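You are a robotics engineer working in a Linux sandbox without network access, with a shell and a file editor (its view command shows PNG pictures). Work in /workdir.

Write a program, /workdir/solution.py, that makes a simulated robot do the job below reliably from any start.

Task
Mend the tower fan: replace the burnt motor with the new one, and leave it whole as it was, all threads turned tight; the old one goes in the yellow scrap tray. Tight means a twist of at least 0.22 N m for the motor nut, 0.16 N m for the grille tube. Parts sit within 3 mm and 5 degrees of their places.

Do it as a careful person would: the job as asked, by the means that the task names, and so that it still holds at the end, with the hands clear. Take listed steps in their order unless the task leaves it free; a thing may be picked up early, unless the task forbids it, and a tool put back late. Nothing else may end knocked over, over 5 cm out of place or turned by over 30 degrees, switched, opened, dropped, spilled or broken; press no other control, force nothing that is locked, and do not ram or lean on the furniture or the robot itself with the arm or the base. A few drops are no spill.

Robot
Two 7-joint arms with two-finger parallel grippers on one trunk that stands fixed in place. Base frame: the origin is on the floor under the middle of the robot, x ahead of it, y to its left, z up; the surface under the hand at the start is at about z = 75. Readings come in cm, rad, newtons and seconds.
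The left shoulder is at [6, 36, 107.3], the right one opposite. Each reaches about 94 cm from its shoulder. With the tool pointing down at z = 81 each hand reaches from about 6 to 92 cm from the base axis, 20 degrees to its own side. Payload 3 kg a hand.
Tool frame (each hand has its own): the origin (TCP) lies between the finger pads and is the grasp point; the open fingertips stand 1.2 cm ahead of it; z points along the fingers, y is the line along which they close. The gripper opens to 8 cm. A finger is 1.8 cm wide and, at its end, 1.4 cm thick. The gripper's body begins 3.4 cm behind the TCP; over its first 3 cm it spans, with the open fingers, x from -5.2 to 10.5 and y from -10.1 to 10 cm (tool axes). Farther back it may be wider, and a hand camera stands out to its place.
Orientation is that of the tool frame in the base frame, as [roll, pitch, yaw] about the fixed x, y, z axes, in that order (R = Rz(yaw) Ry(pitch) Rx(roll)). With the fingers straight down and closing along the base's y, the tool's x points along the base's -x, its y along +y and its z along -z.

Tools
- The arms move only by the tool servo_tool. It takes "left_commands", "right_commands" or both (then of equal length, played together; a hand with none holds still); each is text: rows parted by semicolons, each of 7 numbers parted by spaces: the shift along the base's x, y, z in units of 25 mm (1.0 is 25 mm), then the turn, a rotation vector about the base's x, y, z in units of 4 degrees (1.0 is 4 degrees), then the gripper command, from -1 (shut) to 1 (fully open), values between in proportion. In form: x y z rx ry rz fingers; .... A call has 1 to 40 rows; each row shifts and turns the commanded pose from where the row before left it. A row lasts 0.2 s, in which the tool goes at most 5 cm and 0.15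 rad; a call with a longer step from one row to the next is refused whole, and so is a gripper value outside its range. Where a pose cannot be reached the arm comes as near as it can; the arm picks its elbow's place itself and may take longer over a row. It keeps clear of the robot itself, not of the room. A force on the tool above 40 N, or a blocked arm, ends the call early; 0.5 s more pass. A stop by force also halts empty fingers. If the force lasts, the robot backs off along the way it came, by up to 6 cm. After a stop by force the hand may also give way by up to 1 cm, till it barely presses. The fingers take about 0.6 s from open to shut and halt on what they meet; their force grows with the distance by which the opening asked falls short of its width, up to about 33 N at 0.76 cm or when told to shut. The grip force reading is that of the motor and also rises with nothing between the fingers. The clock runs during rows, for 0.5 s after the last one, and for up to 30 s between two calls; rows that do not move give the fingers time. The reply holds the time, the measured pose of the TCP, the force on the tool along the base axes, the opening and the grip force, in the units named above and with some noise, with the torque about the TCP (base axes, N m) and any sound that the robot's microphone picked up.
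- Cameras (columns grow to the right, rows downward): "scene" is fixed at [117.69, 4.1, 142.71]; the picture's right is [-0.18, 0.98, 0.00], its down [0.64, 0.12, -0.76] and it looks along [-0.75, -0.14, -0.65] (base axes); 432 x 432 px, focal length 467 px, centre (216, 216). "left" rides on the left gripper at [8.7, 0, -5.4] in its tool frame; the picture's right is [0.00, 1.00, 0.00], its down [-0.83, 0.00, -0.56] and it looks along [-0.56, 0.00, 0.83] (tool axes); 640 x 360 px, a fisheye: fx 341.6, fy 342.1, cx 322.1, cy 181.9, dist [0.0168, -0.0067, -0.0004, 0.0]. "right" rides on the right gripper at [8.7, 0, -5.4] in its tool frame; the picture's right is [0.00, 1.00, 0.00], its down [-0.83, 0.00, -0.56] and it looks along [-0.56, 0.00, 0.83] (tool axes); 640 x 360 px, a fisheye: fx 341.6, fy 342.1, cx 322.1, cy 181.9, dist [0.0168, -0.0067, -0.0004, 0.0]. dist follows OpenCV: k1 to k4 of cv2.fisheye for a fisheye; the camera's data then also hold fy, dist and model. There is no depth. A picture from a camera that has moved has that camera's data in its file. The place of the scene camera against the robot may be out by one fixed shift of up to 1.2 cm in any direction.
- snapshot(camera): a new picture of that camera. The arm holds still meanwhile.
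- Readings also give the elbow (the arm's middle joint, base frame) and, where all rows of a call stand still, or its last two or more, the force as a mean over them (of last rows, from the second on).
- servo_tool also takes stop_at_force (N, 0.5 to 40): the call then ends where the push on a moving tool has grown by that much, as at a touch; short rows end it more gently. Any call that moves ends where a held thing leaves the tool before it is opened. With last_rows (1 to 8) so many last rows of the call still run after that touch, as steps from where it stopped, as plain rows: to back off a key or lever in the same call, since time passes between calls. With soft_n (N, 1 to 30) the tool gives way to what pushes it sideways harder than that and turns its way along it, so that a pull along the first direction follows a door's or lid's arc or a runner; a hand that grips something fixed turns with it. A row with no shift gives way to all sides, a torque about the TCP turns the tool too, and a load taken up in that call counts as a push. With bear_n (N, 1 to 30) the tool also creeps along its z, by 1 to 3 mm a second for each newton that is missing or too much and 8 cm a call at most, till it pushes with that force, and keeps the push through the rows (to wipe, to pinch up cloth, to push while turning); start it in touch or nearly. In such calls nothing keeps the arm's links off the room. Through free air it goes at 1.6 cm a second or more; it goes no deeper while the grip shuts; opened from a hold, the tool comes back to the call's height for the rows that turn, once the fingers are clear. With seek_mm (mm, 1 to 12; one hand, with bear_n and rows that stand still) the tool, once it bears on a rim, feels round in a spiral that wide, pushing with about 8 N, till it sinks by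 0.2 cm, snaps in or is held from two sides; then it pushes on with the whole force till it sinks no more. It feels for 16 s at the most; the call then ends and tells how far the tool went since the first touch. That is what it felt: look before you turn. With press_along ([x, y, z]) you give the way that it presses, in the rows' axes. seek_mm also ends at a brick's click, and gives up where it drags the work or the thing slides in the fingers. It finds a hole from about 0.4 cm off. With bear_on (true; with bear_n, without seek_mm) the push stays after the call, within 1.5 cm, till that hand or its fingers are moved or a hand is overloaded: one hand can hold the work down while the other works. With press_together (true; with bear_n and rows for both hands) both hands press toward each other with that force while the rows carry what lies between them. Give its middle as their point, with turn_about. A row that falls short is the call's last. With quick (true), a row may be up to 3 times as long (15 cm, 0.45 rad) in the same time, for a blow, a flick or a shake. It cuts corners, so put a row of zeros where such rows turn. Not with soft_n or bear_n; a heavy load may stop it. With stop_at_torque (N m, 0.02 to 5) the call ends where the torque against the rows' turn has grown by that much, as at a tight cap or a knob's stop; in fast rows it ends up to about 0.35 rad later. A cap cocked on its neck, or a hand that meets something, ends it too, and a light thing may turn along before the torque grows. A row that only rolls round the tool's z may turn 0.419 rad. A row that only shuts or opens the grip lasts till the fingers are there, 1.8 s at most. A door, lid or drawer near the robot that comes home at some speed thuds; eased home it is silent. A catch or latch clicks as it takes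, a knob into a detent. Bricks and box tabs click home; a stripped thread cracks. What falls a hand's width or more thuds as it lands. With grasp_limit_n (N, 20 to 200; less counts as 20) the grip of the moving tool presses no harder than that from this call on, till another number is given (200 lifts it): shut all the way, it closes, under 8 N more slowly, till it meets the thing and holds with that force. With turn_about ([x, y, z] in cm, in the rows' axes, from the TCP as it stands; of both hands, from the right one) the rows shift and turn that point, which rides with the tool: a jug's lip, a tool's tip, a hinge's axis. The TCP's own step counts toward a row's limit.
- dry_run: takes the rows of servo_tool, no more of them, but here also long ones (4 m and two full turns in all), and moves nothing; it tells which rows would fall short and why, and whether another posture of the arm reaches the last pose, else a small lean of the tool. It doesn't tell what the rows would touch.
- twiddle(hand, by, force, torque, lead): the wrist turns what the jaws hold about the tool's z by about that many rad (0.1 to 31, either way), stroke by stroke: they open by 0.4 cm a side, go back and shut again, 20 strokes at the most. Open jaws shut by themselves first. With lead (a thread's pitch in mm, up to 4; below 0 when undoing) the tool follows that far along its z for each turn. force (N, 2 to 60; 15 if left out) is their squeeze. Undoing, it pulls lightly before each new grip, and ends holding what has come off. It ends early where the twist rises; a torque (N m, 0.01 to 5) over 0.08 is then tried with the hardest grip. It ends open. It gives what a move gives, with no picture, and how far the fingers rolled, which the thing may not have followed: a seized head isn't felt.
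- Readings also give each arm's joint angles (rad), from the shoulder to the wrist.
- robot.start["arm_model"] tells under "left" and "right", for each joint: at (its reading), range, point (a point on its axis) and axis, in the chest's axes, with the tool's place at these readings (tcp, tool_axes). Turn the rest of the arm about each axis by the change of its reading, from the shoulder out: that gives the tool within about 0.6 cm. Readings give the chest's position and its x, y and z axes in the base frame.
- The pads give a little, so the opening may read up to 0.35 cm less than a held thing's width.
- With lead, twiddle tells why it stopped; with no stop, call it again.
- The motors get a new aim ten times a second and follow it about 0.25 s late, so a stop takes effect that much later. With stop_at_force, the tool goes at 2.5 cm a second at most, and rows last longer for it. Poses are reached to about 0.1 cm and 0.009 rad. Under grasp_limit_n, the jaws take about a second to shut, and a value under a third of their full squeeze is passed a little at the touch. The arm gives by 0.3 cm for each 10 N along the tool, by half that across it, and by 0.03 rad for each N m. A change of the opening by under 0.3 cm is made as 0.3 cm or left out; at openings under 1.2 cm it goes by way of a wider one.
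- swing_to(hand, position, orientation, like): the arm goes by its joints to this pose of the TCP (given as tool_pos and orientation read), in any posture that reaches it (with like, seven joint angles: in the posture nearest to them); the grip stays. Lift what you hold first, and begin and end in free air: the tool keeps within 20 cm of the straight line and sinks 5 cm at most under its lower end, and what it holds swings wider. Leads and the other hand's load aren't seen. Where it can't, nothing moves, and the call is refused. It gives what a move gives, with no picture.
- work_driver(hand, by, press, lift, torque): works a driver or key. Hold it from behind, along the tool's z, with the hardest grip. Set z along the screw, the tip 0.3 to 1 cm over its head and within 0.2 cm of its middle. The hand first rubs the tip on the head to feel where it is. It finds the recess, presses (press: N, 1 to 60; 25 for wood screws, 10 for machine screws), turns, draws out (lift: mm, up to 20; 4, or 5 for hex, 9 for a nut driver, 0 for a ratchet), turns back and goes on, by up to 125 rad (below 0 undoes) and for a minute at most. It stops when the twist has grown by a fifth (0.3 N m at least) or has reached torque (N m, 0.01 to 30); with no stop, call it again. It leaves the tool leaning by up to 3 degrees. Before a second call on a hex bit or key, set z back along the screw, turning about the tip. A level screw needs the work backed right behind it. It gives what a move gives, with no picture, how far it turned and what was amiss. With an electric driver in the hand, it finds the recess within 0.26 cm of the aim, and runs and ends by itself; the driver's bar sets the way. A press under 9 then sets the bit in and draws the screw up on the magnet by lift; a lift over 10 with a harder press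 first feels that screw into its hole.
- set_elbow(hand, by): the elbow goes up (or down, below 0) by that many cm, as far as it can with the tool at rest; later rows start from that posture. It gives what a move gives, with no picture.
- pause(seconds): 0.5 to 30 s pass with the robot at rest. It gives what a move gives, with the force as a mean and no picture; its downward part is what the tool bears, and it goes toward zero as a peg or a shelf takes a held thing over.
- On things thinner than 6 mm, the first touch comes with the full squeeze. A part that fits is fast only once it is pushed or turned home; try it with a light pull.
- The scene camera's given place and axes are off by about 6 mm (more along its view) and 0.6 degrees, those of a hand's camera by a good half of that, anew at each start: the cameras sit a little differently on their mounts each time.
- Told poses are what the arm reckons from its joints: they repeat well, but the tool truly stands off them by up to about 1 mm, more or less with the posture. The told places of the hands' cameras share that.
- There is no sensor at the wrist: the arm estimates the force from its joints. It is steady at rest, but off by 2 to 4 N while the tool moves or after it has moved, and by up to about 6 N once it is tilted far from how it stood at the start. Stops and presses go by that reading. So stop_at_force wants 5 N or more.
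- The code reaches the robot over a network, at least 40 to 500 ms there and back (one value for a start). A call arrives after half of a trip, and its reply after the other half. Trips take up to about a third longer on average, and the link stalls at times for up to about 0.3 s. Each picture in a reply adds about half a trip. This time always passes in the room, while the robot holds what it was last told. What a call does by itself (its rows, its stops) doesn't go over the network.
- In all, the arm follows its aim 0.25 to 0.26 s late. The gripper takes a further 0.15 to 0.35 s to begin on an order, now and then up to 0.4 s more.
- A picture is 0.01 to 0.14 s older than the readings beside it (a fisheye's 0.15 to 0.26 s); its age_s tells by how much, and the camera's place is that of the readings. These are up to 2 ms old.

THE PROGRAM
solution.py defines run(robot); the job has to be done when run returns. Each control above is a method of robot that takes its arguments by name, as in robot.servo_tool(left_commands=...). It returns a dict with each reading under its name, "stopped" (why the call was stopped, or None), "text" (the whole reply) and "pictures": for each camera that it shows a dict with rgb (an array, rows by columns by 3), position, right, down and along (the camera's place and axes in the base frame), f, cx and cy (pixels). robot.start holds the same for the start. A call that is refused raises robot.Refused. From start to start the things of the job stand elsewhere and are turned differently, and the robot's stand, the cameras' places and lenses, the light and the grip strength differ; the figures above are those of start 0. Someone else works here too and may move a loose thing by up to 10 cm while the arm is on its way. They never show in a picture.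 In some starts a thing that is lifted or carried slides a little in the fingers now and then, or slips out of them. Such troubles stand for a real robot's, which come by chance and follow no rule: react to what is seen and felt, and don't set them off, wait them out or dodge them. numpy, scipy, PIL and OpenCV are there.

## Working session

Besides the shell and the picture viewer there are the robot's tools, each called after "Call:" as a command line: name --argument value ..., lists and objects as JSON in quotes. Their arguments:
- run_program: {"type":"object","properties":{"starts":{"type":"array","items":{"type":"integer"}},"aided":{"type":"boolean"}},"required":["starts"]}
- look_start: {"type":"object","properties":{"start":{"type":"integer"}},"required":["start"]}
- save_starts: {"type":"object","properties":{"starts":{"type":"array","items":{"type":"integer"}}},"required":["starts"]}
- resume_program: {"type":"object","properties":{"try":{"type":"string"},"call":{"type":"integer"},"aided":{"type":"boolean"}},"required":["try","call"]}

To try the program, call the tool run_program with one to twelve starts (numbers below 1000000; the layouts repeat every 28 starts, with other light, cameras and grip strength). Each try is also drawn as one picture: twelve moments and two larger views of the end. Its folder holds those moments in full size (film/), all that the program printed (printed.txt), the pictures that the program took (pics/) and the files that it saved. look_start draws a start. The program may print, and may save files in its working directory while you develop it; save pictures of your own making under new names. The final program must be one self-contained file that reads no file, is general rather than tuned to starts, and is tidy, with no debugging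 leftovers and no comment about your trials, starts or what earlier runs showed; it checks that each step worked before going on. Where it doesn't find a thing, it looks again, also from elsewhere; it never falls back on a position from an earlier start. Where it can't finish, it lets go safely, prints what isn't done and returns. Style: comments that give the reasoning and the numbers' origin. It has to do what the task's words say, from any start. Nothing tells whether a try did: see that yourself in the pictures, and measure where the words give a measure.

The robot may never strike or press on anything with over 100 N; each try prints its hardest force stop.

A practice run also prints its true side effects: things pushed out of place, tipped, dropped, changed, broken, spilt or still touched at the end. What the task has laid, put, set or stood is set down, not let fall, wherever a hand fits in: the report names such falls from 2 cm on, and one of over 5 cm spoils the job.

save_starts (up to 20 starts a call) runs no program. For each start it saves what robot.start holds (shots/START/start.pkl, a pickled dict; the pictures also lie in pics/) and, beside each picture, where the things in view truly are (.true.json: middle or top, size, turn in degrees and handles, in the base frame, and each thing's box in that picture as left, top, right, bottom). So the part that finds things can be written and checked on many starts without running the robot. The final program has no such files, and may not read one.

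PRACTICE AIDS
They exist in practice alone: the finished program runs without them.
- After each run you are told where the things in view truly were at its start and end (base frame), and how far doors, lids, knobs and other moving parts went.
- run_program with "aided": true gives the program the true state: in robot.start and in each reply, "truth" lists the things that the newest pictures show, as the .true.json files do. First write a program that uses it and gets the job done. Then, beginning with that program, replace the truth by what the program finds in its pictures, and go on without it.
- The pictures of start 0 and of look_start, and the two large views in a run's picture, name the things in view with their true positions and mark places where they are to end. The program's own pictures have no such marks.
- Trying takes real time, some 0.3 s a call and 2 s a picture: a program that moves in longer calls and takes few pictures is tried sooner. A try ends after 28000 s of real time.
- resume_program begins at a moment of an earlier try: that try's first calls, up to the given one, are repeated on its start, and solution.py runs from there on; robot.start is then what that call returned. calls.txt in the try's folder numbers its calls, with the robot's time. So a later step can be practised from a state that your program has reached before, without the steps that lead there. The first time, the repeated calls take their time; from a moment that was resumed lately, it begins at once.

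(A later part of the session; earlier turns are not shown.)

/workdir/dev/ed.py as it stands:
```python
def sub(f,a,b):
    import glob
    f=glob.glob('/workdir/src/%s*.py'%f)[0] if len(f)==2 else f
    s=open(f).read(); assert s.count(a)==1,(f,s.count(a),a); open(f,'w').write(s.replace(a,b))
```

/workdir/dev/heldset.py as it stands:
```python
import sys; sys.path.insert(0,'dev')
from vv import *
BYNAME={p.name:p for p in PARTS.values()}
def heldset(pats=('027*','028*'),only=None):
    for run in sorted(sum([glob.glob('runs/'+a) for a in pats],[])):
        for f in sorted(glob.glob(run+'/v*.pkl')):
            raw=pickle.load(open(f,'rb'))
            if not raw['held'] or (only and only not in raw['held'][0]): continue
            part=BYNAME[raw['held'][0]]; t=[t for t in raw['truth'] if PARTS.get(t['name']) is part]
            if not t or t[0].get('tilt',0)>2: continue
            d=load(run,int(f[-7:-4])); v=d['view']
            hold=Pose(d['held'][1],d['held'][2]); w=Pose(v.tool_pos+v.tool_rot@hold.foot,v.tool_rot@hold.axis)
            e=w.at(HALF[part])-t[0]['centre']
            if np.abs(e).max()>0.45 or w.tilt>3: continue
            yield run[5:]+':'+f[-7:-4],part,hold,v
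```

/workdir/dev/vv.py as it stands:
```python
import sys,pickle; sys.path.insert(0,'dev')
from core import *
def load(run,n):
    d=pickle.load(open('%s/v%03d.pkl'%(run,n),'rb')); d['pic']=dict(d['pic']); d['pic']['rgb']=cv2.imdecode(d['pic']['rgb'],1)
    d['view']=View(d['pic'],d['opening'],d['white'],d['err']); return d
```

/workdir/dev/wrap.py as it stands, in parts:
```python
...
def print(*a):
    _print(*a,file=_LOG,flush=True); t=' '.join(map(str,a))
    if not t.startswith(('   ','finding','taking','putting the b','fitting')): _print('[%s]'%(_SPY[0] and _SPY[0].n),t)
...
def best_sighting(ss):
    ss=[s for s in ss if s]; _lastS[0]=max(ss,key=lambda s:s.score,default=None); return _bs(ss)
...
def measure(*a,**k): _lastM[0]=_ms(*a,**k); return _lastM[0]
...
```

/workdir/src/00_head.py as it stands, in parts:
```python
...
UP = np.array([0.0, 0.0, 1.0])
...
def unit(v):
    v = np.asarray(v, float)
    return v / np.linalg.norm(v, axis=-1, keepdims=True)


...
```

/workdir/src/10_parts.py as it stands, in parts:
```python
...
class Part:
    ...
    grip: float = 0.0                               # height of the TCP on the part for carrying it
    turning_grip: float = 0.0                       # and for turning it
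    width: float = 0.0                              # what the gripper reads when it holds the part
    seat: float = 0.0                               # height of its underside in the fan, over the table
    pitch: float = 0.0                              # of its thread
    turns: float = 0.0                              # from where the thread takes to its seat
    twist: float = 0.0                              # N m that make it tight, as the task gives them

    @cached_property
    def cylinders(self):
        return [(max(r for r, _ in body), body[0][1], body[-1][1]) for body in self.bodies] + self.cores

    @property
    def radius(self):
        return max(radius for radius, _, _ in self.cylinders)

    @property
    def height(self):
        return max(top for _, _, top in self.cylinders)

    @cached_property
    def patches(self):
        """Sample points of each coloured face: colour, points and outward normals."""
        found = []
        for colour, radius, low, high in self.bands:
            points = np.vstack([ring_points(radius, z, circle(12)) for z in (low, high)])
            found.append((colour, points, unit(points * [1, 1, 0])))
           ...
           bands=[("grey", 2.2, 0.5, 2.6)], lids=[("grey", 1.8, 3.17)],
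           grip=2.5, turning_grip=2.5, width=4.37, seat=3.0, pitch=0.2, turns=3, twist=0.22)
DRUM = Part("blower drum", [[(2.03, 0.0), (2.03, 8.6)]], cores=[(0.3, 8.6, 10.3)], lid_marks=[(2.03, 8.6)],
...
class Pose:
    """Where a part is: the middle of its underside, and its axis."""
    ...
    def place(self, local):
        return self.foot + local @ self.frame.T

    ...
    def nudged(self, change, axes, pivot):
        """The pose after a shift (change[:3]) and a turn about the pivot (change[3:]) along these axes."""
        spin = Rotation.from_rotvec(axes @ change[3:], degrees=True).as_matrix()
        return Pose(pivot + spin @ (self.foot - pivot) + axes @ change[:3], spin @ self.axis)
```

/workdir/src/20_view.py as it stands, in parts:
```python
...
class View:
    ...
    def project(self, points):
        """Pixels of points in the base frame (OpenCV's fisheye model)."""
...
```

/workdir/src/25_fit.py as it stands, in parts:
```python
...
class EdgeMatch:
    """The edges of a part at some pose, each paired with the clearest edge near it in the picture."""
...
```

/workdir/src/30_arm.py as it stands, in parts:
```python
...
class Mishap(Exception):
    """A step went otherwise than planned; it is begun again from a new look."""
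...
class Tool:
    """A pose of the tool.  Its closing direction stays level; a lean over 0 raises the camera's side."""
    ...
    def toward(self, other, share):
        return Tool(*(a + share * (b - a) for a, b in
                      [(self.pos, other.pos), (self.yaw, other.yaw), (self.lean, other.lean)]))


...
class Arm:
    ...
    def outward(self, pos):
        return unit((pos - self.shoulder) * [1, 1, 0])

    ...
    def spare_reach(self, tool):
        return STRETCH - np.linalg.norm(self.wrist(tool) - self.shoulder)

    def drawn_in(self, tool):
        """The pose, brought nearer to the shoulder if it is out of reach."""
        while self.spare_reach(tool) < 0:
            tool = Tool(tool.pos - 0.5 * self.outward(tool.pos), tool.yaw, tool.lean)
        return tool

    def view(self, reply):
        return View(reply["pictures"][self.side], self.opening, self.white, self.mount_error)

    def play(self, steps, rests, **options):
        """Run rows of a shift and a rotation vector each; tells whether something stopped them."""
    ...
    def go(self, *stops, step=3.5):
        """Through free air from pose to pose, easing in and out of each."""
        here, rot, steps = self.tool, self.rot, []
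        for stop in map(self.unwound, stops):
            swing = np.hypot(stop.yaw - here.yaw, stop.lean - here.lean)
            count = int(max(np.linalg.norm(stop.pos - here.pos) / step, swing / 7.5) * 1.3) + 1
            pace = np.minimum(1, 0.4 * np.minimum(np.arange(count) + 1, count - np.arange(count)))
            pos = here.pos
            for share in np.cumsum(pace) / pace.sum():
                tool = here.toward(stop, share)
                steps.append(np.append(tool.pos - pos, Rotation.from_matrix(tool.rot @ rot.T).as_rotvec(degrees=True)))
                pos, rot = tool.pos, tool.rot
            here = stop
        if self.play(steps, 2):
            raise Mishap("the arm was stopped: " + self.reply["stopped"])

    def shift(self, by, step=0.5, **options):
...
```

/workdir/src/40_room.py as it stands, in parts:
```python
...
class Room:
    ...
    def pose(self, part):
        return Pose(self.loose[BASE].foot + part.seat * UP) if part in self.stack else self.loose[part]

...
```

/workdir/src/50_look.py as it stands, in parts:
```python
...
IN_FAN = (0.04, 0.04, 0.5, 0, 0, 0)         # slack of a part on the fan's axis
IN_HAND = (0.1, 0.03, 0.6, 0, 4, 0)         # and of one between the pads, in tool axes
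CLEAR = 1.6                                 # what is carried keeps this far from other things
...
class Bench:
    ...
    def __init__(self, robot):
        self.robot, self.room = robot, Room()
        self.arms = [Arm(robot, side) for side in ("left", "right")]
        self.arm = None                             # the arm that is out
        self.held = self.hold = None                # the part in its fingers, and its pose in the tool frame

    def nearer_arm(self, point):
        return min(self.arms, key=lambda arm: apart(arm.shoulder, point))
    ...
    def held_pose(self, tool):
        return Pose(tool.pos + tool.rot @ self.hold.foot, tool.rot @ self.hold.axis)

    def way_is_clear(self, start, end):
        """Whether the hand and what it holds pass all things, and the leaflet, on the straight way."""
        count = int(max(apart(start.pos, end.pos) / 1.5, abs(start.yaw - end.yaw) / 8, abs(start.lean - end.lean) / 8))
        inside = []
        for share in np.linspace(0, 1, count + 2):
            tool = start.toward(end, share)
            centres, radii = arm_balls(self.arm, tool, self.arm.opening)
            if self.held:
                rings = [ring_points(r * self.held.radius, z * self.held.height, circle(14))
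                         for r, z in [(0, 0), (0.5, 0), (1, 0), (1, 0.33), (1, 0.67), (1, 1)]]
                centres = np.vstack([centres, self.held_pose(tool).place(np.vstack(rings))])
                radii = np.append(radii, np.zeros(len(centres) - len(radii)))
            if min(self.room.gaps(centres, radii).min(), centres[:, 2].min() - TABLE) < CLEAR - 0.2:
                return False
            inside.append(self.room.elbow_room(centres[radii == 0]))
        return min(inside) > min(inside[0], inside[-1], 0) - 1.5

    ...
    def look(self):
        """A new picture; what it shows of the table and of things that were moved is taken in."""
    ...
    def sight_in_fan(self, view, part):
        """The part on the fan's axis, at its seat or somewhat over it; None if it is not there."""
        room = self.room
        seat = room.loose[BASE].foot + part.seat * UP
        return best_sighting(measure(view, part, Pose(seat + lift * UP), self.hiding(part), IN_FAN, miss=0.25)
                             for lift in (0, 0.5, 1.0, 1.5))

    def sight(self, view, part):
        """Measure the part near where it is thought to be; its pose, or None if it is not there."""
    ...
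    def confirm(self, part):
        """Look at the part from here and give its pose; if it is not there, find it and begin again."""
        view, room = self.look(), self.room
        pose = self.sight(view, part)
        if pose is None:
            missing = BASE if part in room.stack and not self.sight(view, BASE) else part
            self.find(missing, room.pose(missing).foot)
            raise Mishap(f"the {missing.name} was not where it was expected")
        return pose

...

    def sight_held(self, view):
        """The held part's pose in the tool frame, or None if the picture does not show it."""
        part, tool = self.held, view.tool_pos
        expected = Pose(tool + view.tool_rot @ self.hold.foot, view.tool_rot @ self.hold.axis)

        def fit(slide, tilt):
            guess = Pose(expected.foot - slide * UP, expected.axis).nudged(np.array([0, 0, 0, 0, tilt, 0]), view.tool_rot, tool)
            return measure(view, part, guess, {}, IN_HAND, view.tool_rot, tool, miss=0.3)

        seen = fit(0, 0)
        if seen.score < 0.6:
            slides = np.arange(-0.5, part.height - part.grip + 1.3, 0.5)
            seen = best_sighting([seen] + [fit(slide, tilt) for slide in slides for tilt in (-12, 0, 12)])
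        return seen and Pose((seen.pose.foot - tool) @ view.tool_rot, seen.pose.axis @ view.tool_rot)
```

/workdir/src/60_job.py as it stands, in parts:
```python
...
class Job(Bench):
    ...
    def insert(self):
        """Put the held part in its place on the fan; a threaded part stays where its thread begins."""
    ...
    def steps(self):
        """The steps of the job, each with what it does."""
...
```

```bash
cd /workdir && python3 dev/colstat.py drum '027*' '028*' | grep -v runs | sort | awk 'NR%3==0'; python3 - <<'E'
import sys; sys.path.insert(0,'dev')
from ed import sub
sub('10','''    "blue": ((-0.28, 0.38, -0.5), (0.22, 0.18, 1.5)),
''','''    "blue": ((-0.42, 0.42, -0.9), (0.3, 0.18, 1.4)),
    "pale blue": ((-0.1, 0.25, -0.4), (0.14, 0.11, 0.9)),
''')
sub('10','lids=[("blue", 1.6, 8.6)]','lids=[("pale blue", 1.6, 8.6)]')
sub('25','''        self.support = (self.weights * (np.abs(offsets) < 1.3)).sum() / max(len(pixels), 20)
''','''        # Blades, ribs and lobes keep a true edge up to 0.07 cm off the turned profile.
        near = np.abs(offsets) < np.maximum(1.3, 0.07 * view.pic["f"] / np.linalg.norm(world - view.eye, axis=1))
        self.support = (self.weights * near).sum() / max(len(pixels), 20)
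        across = np.abs(ways[:, 2]) < 0.5
        self.ring_support = (self.weights * near)[across].sum() / max(across.sum(), 12)
''')
sub('25','''        pixels = view.project(pose.place(self.points))
        along =''','''        world = pose.place(self.points)
        pixels = view.project(world)
        along =''')
E
cat > dev/t5.py <<'E'
from heldset import *
import collections, multiprocessing as mp
def one(a):
    name,pn,hold,v=a; part=BYNAME[pn]; tool=v.tool_pos; R=v.tool_rot
    true=Pose(tool+R@hold.foot,R@hold.axis); res={}
    for key,(s,t) in {'ok':(0,0),'s.5':(.5,0),'s1':(1,0),'s2':(2,0),'t+8':(0,8),'t-8':(0,-8),'t15':(0,15)}.items():
        g=Pose(true.foot+s*UP,true.axis).nudged(np.array([0,0,0,0,t,0]),R,tool)
        m=measure(v,part,g,{},(0.06,0.03,0.08,0,0.7,0),R,tool,miss=0.2)
        e=EdgeMatch(v,part,m.pose,{},3)
        res[key]=(e.support,e.ring_support,m.colours,np.linalg.norm(m.pose.foot-g.foot))
    return name,pn+('-lean' if abs(hold.axis[0])>.4 else ''),res
if __name__=='__main__':
    data=[(n,p.name,h,v) for n,p,h,v in heldset()]
    with mp.Pool(4) as P: out=P.map(one,data)
    for pn in sorted({o[1] for o in out}):
        print(pn,sum(o[1]==pn for o in out))
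        for k in out[0][2]:
            a=np.array([o[2][k] for o in out if o[1]==pn]); q=[0,5,50] if k=='ok' else [50,95,100]
            print('   %-5s all'%k,np.percentile(a[:,0],q),'ring',np.percentile(a[:,1],q),'col',np.percentile(a[:,2],q),'moved',np.percentile(a[:,3],[50,100]))
E
nproc; time python3 dev/t5.py
```

```text
       (0, 'blue') [-0.61  0.32 -1.15] [-0.44  0.39 -0.87] [-0.28  0.46 -0.45]
       (0, 'blue') [-0.68  0.33 -1.46] [-0.44  0.4  -1.05] [-0.32  0.52 -0.67]
       (0, 'blue') [-0.71  0.35 -1.56] [-0.42  0.39 -0.95] [-0.32  0.53 -0.8 ]
       (1, 'blue') [-0.65  0.35 -1.01] [-0.46  0.4  -0.73] [-0.31  0.45 -0.62]
       (1, 'blue') [-0.72  0.43 -1.55] [-0.59  0.47 -1.3 ] [-0.48  0.53 -1.05]
       (1, 'blue') [-0.77  0.41 -1.66] [-0.57  0.48 -1.21] [-0.48  0.52 -0.89]
       (2, 'blue') [-0.21  0.25 -0.31] [-0.18  0.3  -0.15] [-0.05  0.34  0.01]
       (2, 'blue') [-0.23  0.27 -0.27] [-0.19  0.32 -0.01] [-0.07  0.34  0.12]
       (2, 'blue') [-0.23  0.32 -0.29] [-0.21  0.33 -0.13] [-0.18  0.34 -0.06]
       (2, 'blue') [-0.26  0.31 -0.44] [-0.22  0.33 -0.37] [-0.18  0.35 -0.25]
2
blower drum 51
   ok    all [0.74 0.76 0.95] ring [0.76 0.82 0.96] col [0.56 0.7  0.86] moved [0.11 0.23]
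   s.5   all [0.62 0.8  0.86] ring [0.4  0.89 0.99] col [0.83 0.99 1.  ] moved [0.14 0.27]
   s1    all [0.79 0.98 1.  ] ring [0.61 0.99 1.  ] col [0.79 0.9  0.92] moved [0.16 0.34]
   s2    all [0.76 0.83 0.84] ring [0.5  0.77 1.  ] col [0.85 1.   1.  ] moved [0.06 0.12]
   t+8   all [0.31 0.54 0.62] ring [0.42 0.63 0.77] col [0.69 0.79 0.82] moved [0.11 0.26]
   t-8   all [0.57 0.7  0.73] ring [0.57 0.7  0.87] col [0.74 0.91 0.97] moved [0.13 0.34]
   t15   all [0.1  0.23 0.28] ring [0.1  0.31 0.37] col [0.66 0.75 0.78] moved [0.02 0.21]
burnt motor 48
   ok    all [0.41 0.69 0.95] ring [0.27 0.56 0.96] col [0.68 0.73 0.86] moved [0.09 0.24]
   s.5   all [0.4  0.93 0.96] ring [0.37 0.92 0.99] col [0.62 0.86 0.96] moved [0.05 0.21]
   s1    all [0.52 0.69 0.73] ring [0.52 0.69 0.73] col [0.49 0.59 0.6 ] moved [0.05 0.16]
   s2    all [0.28 0.53 0.55] ring [0.28 0.53 0.55] col [0.35 0.43 0.48] moved [0.02 0.18]
   t+8   all [0.67 0.9  0.94] ring [0.64 0.89 0.92] col [0.8  0.96 0.98] moved [0.03 0.2 ]
   t-8   all [0.54 0.67 0.71] ring [0.47 0.62 0.65] col [0.88 0.97 0.99] moved [0.03 0.13]
   t15   all [0.52 0.66 0.75] ring [0.49 0.62 0.83] col [0.68 0.9  0.93] moved [0.05 0.14]
grille tube 92
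   ok    all [0.42 0.45 0.85] ring [0.35 0.4  0.95] col [0.68 0.74 0.91] moved [0.14 0.19]
   s.5   all [0.65 0.98 0.99] ring [0.57 1.   1.  ] col [0.84 0.97 1.  ] moved [0.17 0.32]
   s1    all [0.5  0.68 0.7 ] ring [0.48 0.58 0.61] col [0.58 0.66 0.69] moved [0.32 0.43]
   s2    all [0.29 0.38 0.43] ring [0.11 0.18 0.23] col [0.6  0.65 0.66] moved [0.08 0.29]
   t+8   all [0.39 0.58 0.65] ring [0.5  0.69 0.76] col [0.66 0.92 0.98] moved [0.1  0.35]
   t-8   all [0.46 0.83 0.88] ring [0.38 0.81 0.88] col [0.87 0.98 0.99] moved [0.2 0.3]
   t15   all [0.23 0.43 0.56] ring [0.32 0.53 0.75] col [0.65 0.93 0.98] moved [0.04 0.35]
motor nut 60
   ok    all [0.35 0.4  0.78] ring [0.34 0.36 0.8 ] col [0.67 0.82 0.95] moved [0.08 0.17]
   s.5   all [0.66 0.88 0.93] ring [0.66 0.88 0.94] col [0.93 0.99 1.  ] moved [0.14 0.28]
   s1    all [0.15 0.21 0.22] ring [0.15 0.21 0.22] col [0.9  0.99 1.  ] moved [0.05 0.11]
   s2    all [0.03 0.11 0.12] ring [0.03 0.11 0.12] col [0.92 1.   1.  ] moved [0.   0.02]
   t+8   all [0.47 0.64 0.67] ring [0.46 0.6  0.64] col [0.91 0.99 1.  ] moved [0.06 0.12]
   t-8   all [0.46 0.52 0.54] ring [0.46 0.52 0.53] col [0.95 0.99 1.  ] moved [0.07 0.14]
   t15   all [0.31 0.51 0.55] ring [0.31 0.5  0.55] col [0.9  0.99 1.  ] moved [0.06 0.12]
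motor sleeve 54
   ok    all [0.88 0.91 0.96] ring [0.88 0.91 0.96] col [0.79 0.81 0.95] moved [0.12 0.23]
   s.5   all [0.22 0.99 1.  ] ring [0.22 0.99 1.  ] col [0.7  0.97 0.99] moved [0.05 0.3 ]
   s1    all [0.23 0.32 0.36] ring [0.23 0.32 0.36] col [0.75 0.88 0.99] moved [0.03 0.12]
   s2    all [0.41 0.84 1.  ] ring [0.41 0.84 1.  ] col [0.56 0.99 1.  ] moved [0.1  0.22]
   t+8   all [0.51 0.58 0.63] ring [0.51 0.58 0.63] col [0.96 0.99 0.99] moved [0.07 0.16]
   t-8   all [0.85 0.9  0.91] ring [0.85 0.9  0.91] col [0.95 0.98 0.99] moved [0.06 0.14]
   t15   all [0.41 0.48 0.52] ring [0.41 0.48 0.52] col [0.94 0.98 0.99] moved [0.05 0.12]
new motor 34
   ok    all [0.49 0.6  0.83] ring [0.38 0.53 0.81] col [0.73 0.8  0.91] moved [0.08 0.2 ]
   s.5   all [0.38 1.   1.  ] ring [0.34 1.   1.  ] col [0.78 0.95 0.97] moved [0.1  0.27]
   s1    all [0.68 0.74 0.74] ring [0.68 0.74 0.74] col [0.21 0.35 0.5 ] moved [0.07 0.18]
   s2    all [0.35 0.43 0.45] ring [0.45 0.58 0.6 ] col [0.06 0.09 0.1 ] moved [0.03 0.09]
   t+8   all [0.72 0.76 0.76] ring [0.69 0.72 0.74] col [0.91 0.96 0.98] moved [0.05 0.13]
   t-8   all [0.72 0.85 0.89] ring [0.68 0.83 0.89] col [0.92 0.97 0.98] moved [0.07 0.14]
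   t15   all [0.54 0.62 0.63] ring [0.49 0.58 0.58] col [0.87 0.94 0.95] moved [0.03 0.12]
new motor-lean 15
   ok    all [0.77 0.78 0.92] ring [0.76 0.77 0.94] col [0.81 0.84 0.89] moved [0.05 0.09]
   s.5   all [0.74 0.97 0.97] ring [0.71 0.97 0.98] col [0.88 0.93 0.94] moved [0.15 0.27]
   s1    all [0.53 0.71 0.76] ring [0.51 0.72 0.78] col [0.51 0.62 0.66] moved [0.03 0.14]
   s2    all [0.43 0.61 0.65] ring [0.43 0.61 0.66] col [0.28 0.63 0.65] moved [0.07 0.09]
   t+8   all [0.82 0.91 0.91] ring [0.8  0.9  0.91] col [0.83 0.94 0.95] moved [0.1  0.11]
   t-8   all [0.68 0.8  0.83] ring [0.65 0.78 0.82] col [0.81 0.87 0.89] moved [0.03 0.05]
   t15   all [0.58 0.68 0.68] ring [0.52 0.63 0.64] col [0.75 0.78 0.79] moved [0.05 0.11]
real	0m28.123s
user	0m40.932s
sys	0m6.479s
```

```bash
cd /workdir && python3 - <<'E'
import sys; sys.path.insert(0,'dev')
from ed import sub
sub('25','''        across = np.abs(ways[:, 2]) < 0.5
        self.ring_support = (self.weights * near)[across].sum() / max(across.sum(), 12)
''','')
sub('10','pitch=0.2, turns=3, twist','pitch=0.2, turns=3.05, twist')
# ---- arm: reach-aware ways, arrival check
sub('30','''    def view(self, reply):''','''    def between(self, start, end, share):
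        """A pose on the way from start to end.  The way bends in where a turning, leaning hand would not reach."""
        return end if share > 0.9999 else self.drawn_in(start.toward(end, share))

    def view(self, reply):''')
sub('30','''        while self.spare_reach(tool) < 0:
            tool = Tool(tool.pos - 0.5 * self.outward(tool.pos), tool.yaw, tool.lean)
''','''        while self.spare_reach(tool) < 0:
            tool = replace(tool, pos=tool.pos + (self.spare_reach(tool) - 0.02) * self.outward(tool.pos))
''')
sub('30','''                tool = here.toward(stop, share)
                steps.append(np.append(tool.pos - pos, Rotation.from_matrix(tool.rot @ rot.T).as_rotvec(degrees=True)))
                pos, rot = tool.pos, tool.rot
            here = stop
        if self.play(steps, 2):
            raise Mishap("the arm was stopped: " + self.reply["stopped"])
''','''                tool = self.between(here, stop, share)
                turn = Rotation.from_matrix(tool.rot @ rot.T).as_rotvec(degrees=True)
                pieces = int(max(np.linalg.norm(tool.pos - pos) / 4.5, np.linalg.norm(turn) / 8.2)) + 1
                steps += [np.append(tool.pos - pos, turn) / pieces] * pieces
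                pos, rot = tool.pos, tool.rot
            here = stop
        if self.play(steps, 2):
            raise Mishap("the arm was stopped: " + self.reply["stopped"])
        if np.linalg.norm(self.pos - here.pos) > 1:
            raise Mishap("the arm fell short of its goal")
''')
sub('50','tool = start.toward(end, share)','tool = self.arm.between(start, end, share)')
# ---- the held part
sub('50','IN_HAND = (0.1, 0.03, 0.6, 0, 4, 0) ','IN_HAND = (0.15, 0.03, 0.2, 0, 1, 0)')
sub('50','''        self.held = self.hold = None                # the part in its fingers, and its pose in the tool frame
''','''        self.held = self.hold = None                # the part in its fingers, and its pose in the tool frame
        self.slid = 0.0                             # how far that part may have slid down since it was gripped
''')
sub('50','return Pose(tool.pos + tool.rot @ self.hold.foot, tool.rot @ self.hold.axis)','return Pose(tool.pos + tool.rot @ self.hold.foot - self.slid * UP, tool.rot @ self.hold.axis)')
s=open('src/50_look.py').read()
s=s[:s.index('    def sight_held')]+'''    def sight_slide(self, view):
        """How far the held part has slid down in the fingers: 0 unless the picture clearly tells otherwise."""
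        part, rot = self.held, view.tool_rot
        foot, axis = view.tool_pos + rot @ self.hold.foot, rot @ self.hold.axis
        kept, *slid = (measure(view, part, Pose(foot - slide * UP, axis), {}, IN_HAND, rot, view.tool_pos, miss=0.3)
                       for slide in np.arange(0, part.slide_room, 0.4))
        best = best_sighting(slid)
        return foot[2] - best.pose.foot[2] if best and best.score > kept.score + 0.15 else 0.0

    def stand_back(self):
        """A hand that leans its camera down looks farther out; from here it sees the table under it."""
        tool = self.arm.tool
        if tool.lean < -5:
            self.arm.go(replace(tool, pos=tool.pos - 0.5 * tool.lean * unit(tool.rot[:, 0] * [1, 1, 0])), step=2)

'''
open('src/50_look.py','w').write(s)
sub('10','''    @cached_property
    def patches''','''    @property
    def slide_room(self):
        """How far it can slide before its main body leaves the fingertips, which stand 1.2 cm ahead of the TCP."""
        return self.bodies[0][-1][1] - self.grip + 1.3

    @cached_property
    def patches''')
sub('50','''        view, room = self.look(), self.room
        pose = self.sight(view, part)
''','''        room = self.room
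        if part in room.stack:
            self.stand_back()
        view = self.look()
        pose = self.sight(view, part)
''')
E
cat > dev/t5.py <<'E'
from heldset import *
import collections, multiprocessing as mp
class B(Bench):
    def __init__(s): pass
S=(0,.6,1,1.8)
def one(a):
    name,pn,hold,v=a; b=B(); b.held=BYNAME[pn]; res=[]
    for s in S:
        b.hold=Pose(hold.foot+s*hold.axis,hold.axis); res.append(b.sight_slide(v) if s<b.held.slide_room-.1 else np.nan)
    return name,pn+('-lean' if abs(hold.axis[0])>.4 else ''),res
if __name__=='__main__':
    data=[(n,p.name,h,v) for n,p,h,v in heldset(sys.argv[1:] or ('027*','028*'))]
    with mp.Pool(2) as P: out=P.map(one,data)
    for pn in sorted({o[1] for o in out}):
        a=np.array([o[2] for o in out if o[1]==pn]); print(pn,len(a),'false',[(o[0],round(o[2][0],2)) for o in out if o[1]==pn and o[2][0]>.3])
        for i,s in list(enumerate(S))[1:]: print('    ',s,'missed %.2f'%(a[:,i]<.45).mean(),'range',np.percentile(a[:,i][a[:,i]>=.45],[0,50,100]) if (a[:,i]>=.45).any() else '')
E
time python3 dev/t5.py
```

```text
blower drum 51 false []
     0.6 missed 0.39 range [0.47 0.66 0.84]
     1 missed 0.43 range [0.79 1.05 1.23]
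     1.8 missed 0.71 range [1.65 1.82 2.03]
burnt motor 48 false []
     0.6 missed 0.73 range [0.46 0.49 0.58]
     1 missed 0.00 range [0.71 0.83 0.98]
     1.8 missed 0.00 range 
grille tube 92 false []
     0.6 missed 0.80 range [0.45 0.49 0.62]
     1 missed 0.14 range [0.56 0.84 1.56]
     1.8 missed 0.00 range [1.23 1.64 2.35]
motor nut 60 false []
     0.6 missed 0.87 range [0.45 0.53 0.57]
     1 missed 0.00 range [0.63 0.83 0.97]
     1.8 missed 0.00 range [1.43 1.6  1.77]
motor sleeve 54 false []
     0.6 missed 0.56 range [0.45 0.48 0.68]
     1 missed 0.00 range [0.67 0.85 1.08]
     1.8 missed 0.00 range 
new motor 34 false []
     0.6 missed 0.82 range [0.46 0.47 0.58]
     1 missed 0.00 range [0.67 0.75 0.98]
     1.8 missed 0.00 range 
new motor-lean 15 false []
     0.6 missed 0.80 range [0.51 0.8  0.98]
     1 missed 0.00 range [0.62 0.97 1.26]
     1.8 missed 0.00 range 
real	0m48.848s
user	1m21.297s
sys	0m6.887s
```

```bash
cd /workdir && ls && wc -l src/*.py && cat src/00_head.py src/10_parts.py
```

```text
build.sh
dev
lib0.py
mk.sh
mont.py
ov.py
pics
runs
shots
solution.py
src
start0
v
   61 src/00_head.py
  129 src/10_parts.py
   95 src/20_view.py
  185 src/25_fit.py
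  166 src/30_arm.py
  206 src/40_room.py
  209 src/50_look.py
  487 src/60_job.py
 1538 total
"""Mend the tower fan.

From the bottom up the fan is: base, motor, sleeve, motor nut (threaded), blower drum and grille
tube (threaded).  The bearing plate and the top cap stay on the tube.  One hand takes the parts
off and stands them on the table, swaps the motors and builds the fan up again.  The base is
loose, so the hand presses it on the table while it turns a thread.

Everything is found with the hand cameras and looked at again just before it is touched, after
it is lifted and after it is let go.  Lengths are in cm, angles in degrees, forces in N.
"""
import re
from dataclasses import dataclass, field, replace
from functools import cached_property

import cv2
import numpy as np
from scipy.spatial.transform import Rotation

TABLE = 75.0                                # height of the table top, from the robot's description
UP = np.array([0.0, 0.0, 1.0])


class Unfinished(Exception):
    """The job cannot be taken any further."""


def unit(v):
    v = np.asarray(v, float)
    return v / np.linalg.norm(v, axis=-1, keepdims=True)


def apart(a, b):
    """The level distance between points."""
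    return np.linalg.norm(np.asarray(a)[..., :2] - np.asarray(b)[..., :2], axis=-1)


def frame_about(axis):
    """A rotation whose third column is the given axis."""
    x = unit(np.cross([0, 1, 0] if abs(axis[1]) < 0.9 else [1, 0, 0], axis))
    return np.column_stack([x, np.cross(axis, x), axis])


def ring_points(radius, height, angles):
    return np.stack(np.broadcast_arrays(radius * np.cos(angles), radius * np.sin(angles), height), -1)


def circle(count):
    return np.linspace(0, 2 * np.pi, count, endpoint=False)


def grid(*axes):
    return np.stack(np.meshgrid(*axes, indexing="ij"), -1).reshape(-1, len(axes)).astype(float)


def disc_points(centre, radius, step):
    """A level grid of points round a centre."""
    offsets = step * np.arange(-int(radius / step), int(radius / step) + 1)
    points = grid(offsets, offsets, [0])
    return centre + points[np.linalg.norm(points, axis=1) <= radius]


# ---------------------------------------------------------------- the parts

@dataclass(eq=False)
class Part:
    """A turned part.  Heights count along its axis from its underside."""
    name: str
    bodies: list                                    # convex pieces with a clear outline: (radius, height) rings
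    cores: list = field(default_factory=list)       # pieces without one: (radius, from, to)
    wall_marks: list = field(default_factory=list)  # rings where the side shows an edge
    lid_marks: list = field(default_factory=list)   # rings where an upper face does
    bands: list = field(default_factory=list)       # colours of the side: (colour, radius, from, to)
    lids: list = field(default_factory=list)        # colours of upper faces: (colour, radius, height)
    slots: tuple = (0, 0)                           # heights between which slots confuse its outline
    grip: float = 0.0                               # height of the TCP on the part for carrying it
    turning_grip: float = 0.0                       # and for turning it
    width: float = 0.0                              # what the gripper reads when it holds the part
    seat: float = 0.0                               # height of its underside in the fan, over the table
    pitch: float = 0.0                              # of its thread
    turns: float = 0.0                              # from where the thread takes to its seat
    twist: float = 0.0                              # N m that make it tight, as the task gives them

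    @cached_property
    def cylinders(self):
        return [(max(r for r, _ in body), body[0][1], body[-1][1]) for body in self.bodies] + self.cores

    @property
    def radius(self):
        return max(radius for radius, _, _ in self.cylinders)

    @property
    def height(self):
        return max(top for _, _, top in self.cylinders)

    @property
    def slide_room(self):
        """How far it can slide before its main body leaves the fingertips, which stand 1.2 cm ahead of the TCP."""
        return self.bodies[0][-1][1] - self.grip + 1.3

    @cached_property
    def patches(self):
        """Sample points of each coloured face: colour, points and outward normals."""
        found = []
        for colour, radius, low, high in self.bands:
            points = np.vstack([ring_points(radius, z, circle(12)) for z in (low, high)])
            found.append((colour, points, unit(points * [1, 1, 0])))
        for colour, radius, height in self.lids:
            found.append((colour, ring_points(radius, height, circle(12)), np.tile(UP, (12, 1))))
        return found


# The profiles are measured on pictures of the parts, to about 0.05 cm.
BASE = Part("base", [[(5.19, 0.6), (5.18, 2.0), (4.95, 2.4)]], cores=[(3.3, 2.4, 3.2), (1.75, 2.4, 4.0)],
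            lid_marks=[(2.9, 3.21)], bands=[("cream", 5.2, 1.0, 1.8)], lids=[("cream", 4.6, 2.6)])
SHAFT = [(0.37, 3.5), (0.37, 4.7)]
# The new motor's can mirrors the table and shows no outline below its green band.
NEW_MOTOR = Part("new motor", [[(1.21, 1.6), (1.21, 2.93)], SHAFT], cores=[(1.2, 0.0, 1.6)], lid_marks=[(1.21, 2.93)],
                 bands=[("green", 1.2, 1.85, 2.3), ("brass", 0.37, 3.9, 4.4)], lids=[("steel", 0.9, 2.93)],
                 grip=2.9, width=2.37, seat=2.6)
OLD_MOTOR = Part("burnt motor", [[(1.21, 0.0), (1.21, 2.93)], SHAFT], wall_marks=[(1.21, 1.6), (1.21, 2.55)],
                 bands=[("soot", 1.2, 0.3, 1.2), ("red", 1.2, 1.85, 2.3)], lids=[("burnt", 0.9, 2.93)],
                 grip=2.9, width=2.37, seat=2.6)
SLEEVE = Part("motor sleeve", [[(1.65, 0.0), (1.65, 1.56)]], lid_marks=[(1.65, 1.56), (0.46, 1.56)],
              bands=[("orange", 1.65, 0.3, 1.2)], lids=[("orange", 1.35, 1.56)], grip=1.65, width=3.26, seat=4.3)
NUT = Part("motor nut", [[(2.21, 0.0), (2.21, 3.17)]], lid_marks=[(2.21, 3.17), (0.45, 3.17)],
           bands=[("grey", 2.2, 0.5, 2.6)], lids=[("grey", 1.8, 3.17)],
           grip=2.5, turning_grip=2.5, width=4.37, seat=3.0, pitch=0.2, turns=3.05, twist=0.22)
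DRUM = Part("blower drum", [[(2.03, 0.0), (2.03, 8.6)]], cores=[(0.3, 8.6, 10.3)], lid_marks=[(2.03, 8.6)],
            bands=[("blue", 2.0, 0.6, 3.5), ("blue", 2.0, 5.5, 8.0)], lids=[("pale blue", 1.6, 8.6)],
            grip=7.6, width=4.0, seat=6.4)
# The cap would spin on the tube, so the turning grip is as deep as the palm allows: the pads reach the
# tube.  Pads across the cap's rim can prise it off, though, so the tube is carried by the cap alone.
TUBE = Part("grille tube", [[(2.81, 0.0), (2.87, 12.33), (2.87, 15.05), (2.65, 15.3)]], wall_marks=[(2.87, 12.33)],
            bands=[("cream", 2.8, 0.9, 2.0), ("cream", 2.8, 11.7, 12.0), ("dark", 2.87, 12.8, 14.6)],
            lids=[("dark", 2.2, 15.3)], slots=(3.0, 11.4),
            grip=13.8, turning_grip=12.05, width=5.66, seat=2.6, pitch=0.3, turns=2, twist=0.16)

# Colours as logarithms of red/green, blue/green and brightness, each less the table's value: that
# takes out the light and the camera's cast.  Middle and spread are measured on pictures.
COLOURS = {
    "table": ((0.02, -0.01, 0.0), (0.055, 0.04, 1.5)),
    "floor": ((0.06, -0.27, 0.0), (0.05, 0.04, 1.5)),
    "cream": ((0.29, -0.27, 0.3), (0.05, 0.045, 0.9)),
    "dark": ((0.20, -0.11, -0.5), (0.07, 0.05, 0.5)),
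    "grey": ((0.17, -0.18, 0.0), (0.05, 0.04, 0.9)),
    "steel": ((0.22, -0.17, 0.3), (0.08, 0.08, 0.7)),
    "blue": ((-0.42, 0.42, -0.9), (0.3, 0.18, 1.4)),
    "pale blue": ((-0.1, 0.25, -0.4), (0.14, 0.11, 0.9)),
    "green": ((-0.65, -0.55, -0.7), (0.45, 0.3, 1.2)),
    "brass": ((0.38, -1.10, -0.6), (0.17, 0.55, 1.0)),
    "burnt": ((0.60, -0.80, -1.3), (0.15, 0.6, 0.65)),
    "soot": ((0.55, -0.85, -1.55), (0.35, 0.9, 0.55)),
    "red": ((0.95, -0.75, -1.1), (0.28, 0.85, 0.7)),
    "orange": ((0.83, -0.97, -0.2), (0.17, 0.4, 1.0)),
    "yellow": ((0.50, -1.45, 0.0), (0.13, 0.5, 1.0)),
}

TRAY_HALF = np.array([7.5, 5.5])            # the tray's half length and half width
TRAY_HEIGHT, TRAY_WALL, TRAY_FLOOR = 3.5, 0.6, 0.4


@dataclass
class Pose:
    """Where a part is: the middle of its underside, and its axis."""
    foot: np.ndarray
    axis: np.ndarray = field(default_factory=UP.copy)

    @cached_property
    def frame(self):
        return frame_about(self.axis)

    @property
    def tilt(self):
        return np.degrees(np.arccos(np.clip(self.axis[2], -1, 1)))

    def at(self, height):
        return self.foot + height * self.axis

    def place(self, local):
        return self.foot + local @ self.frame.T

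    def local(self, points):
        return (points - self.foot) @ self.frame

    def nudged(self, change, axes, pivot):
        """The pose after a shift (change[:3]) and a turn about the pivot (change[3:]) along these axes."""
        spin = Rotation.from_rotvec(axes @ change[3:], degrees=True).as_matrix()
        return Pose(pivot + spin @ (self.foot - pivot) + axes @ change[:3], spin @ self.axis)
```

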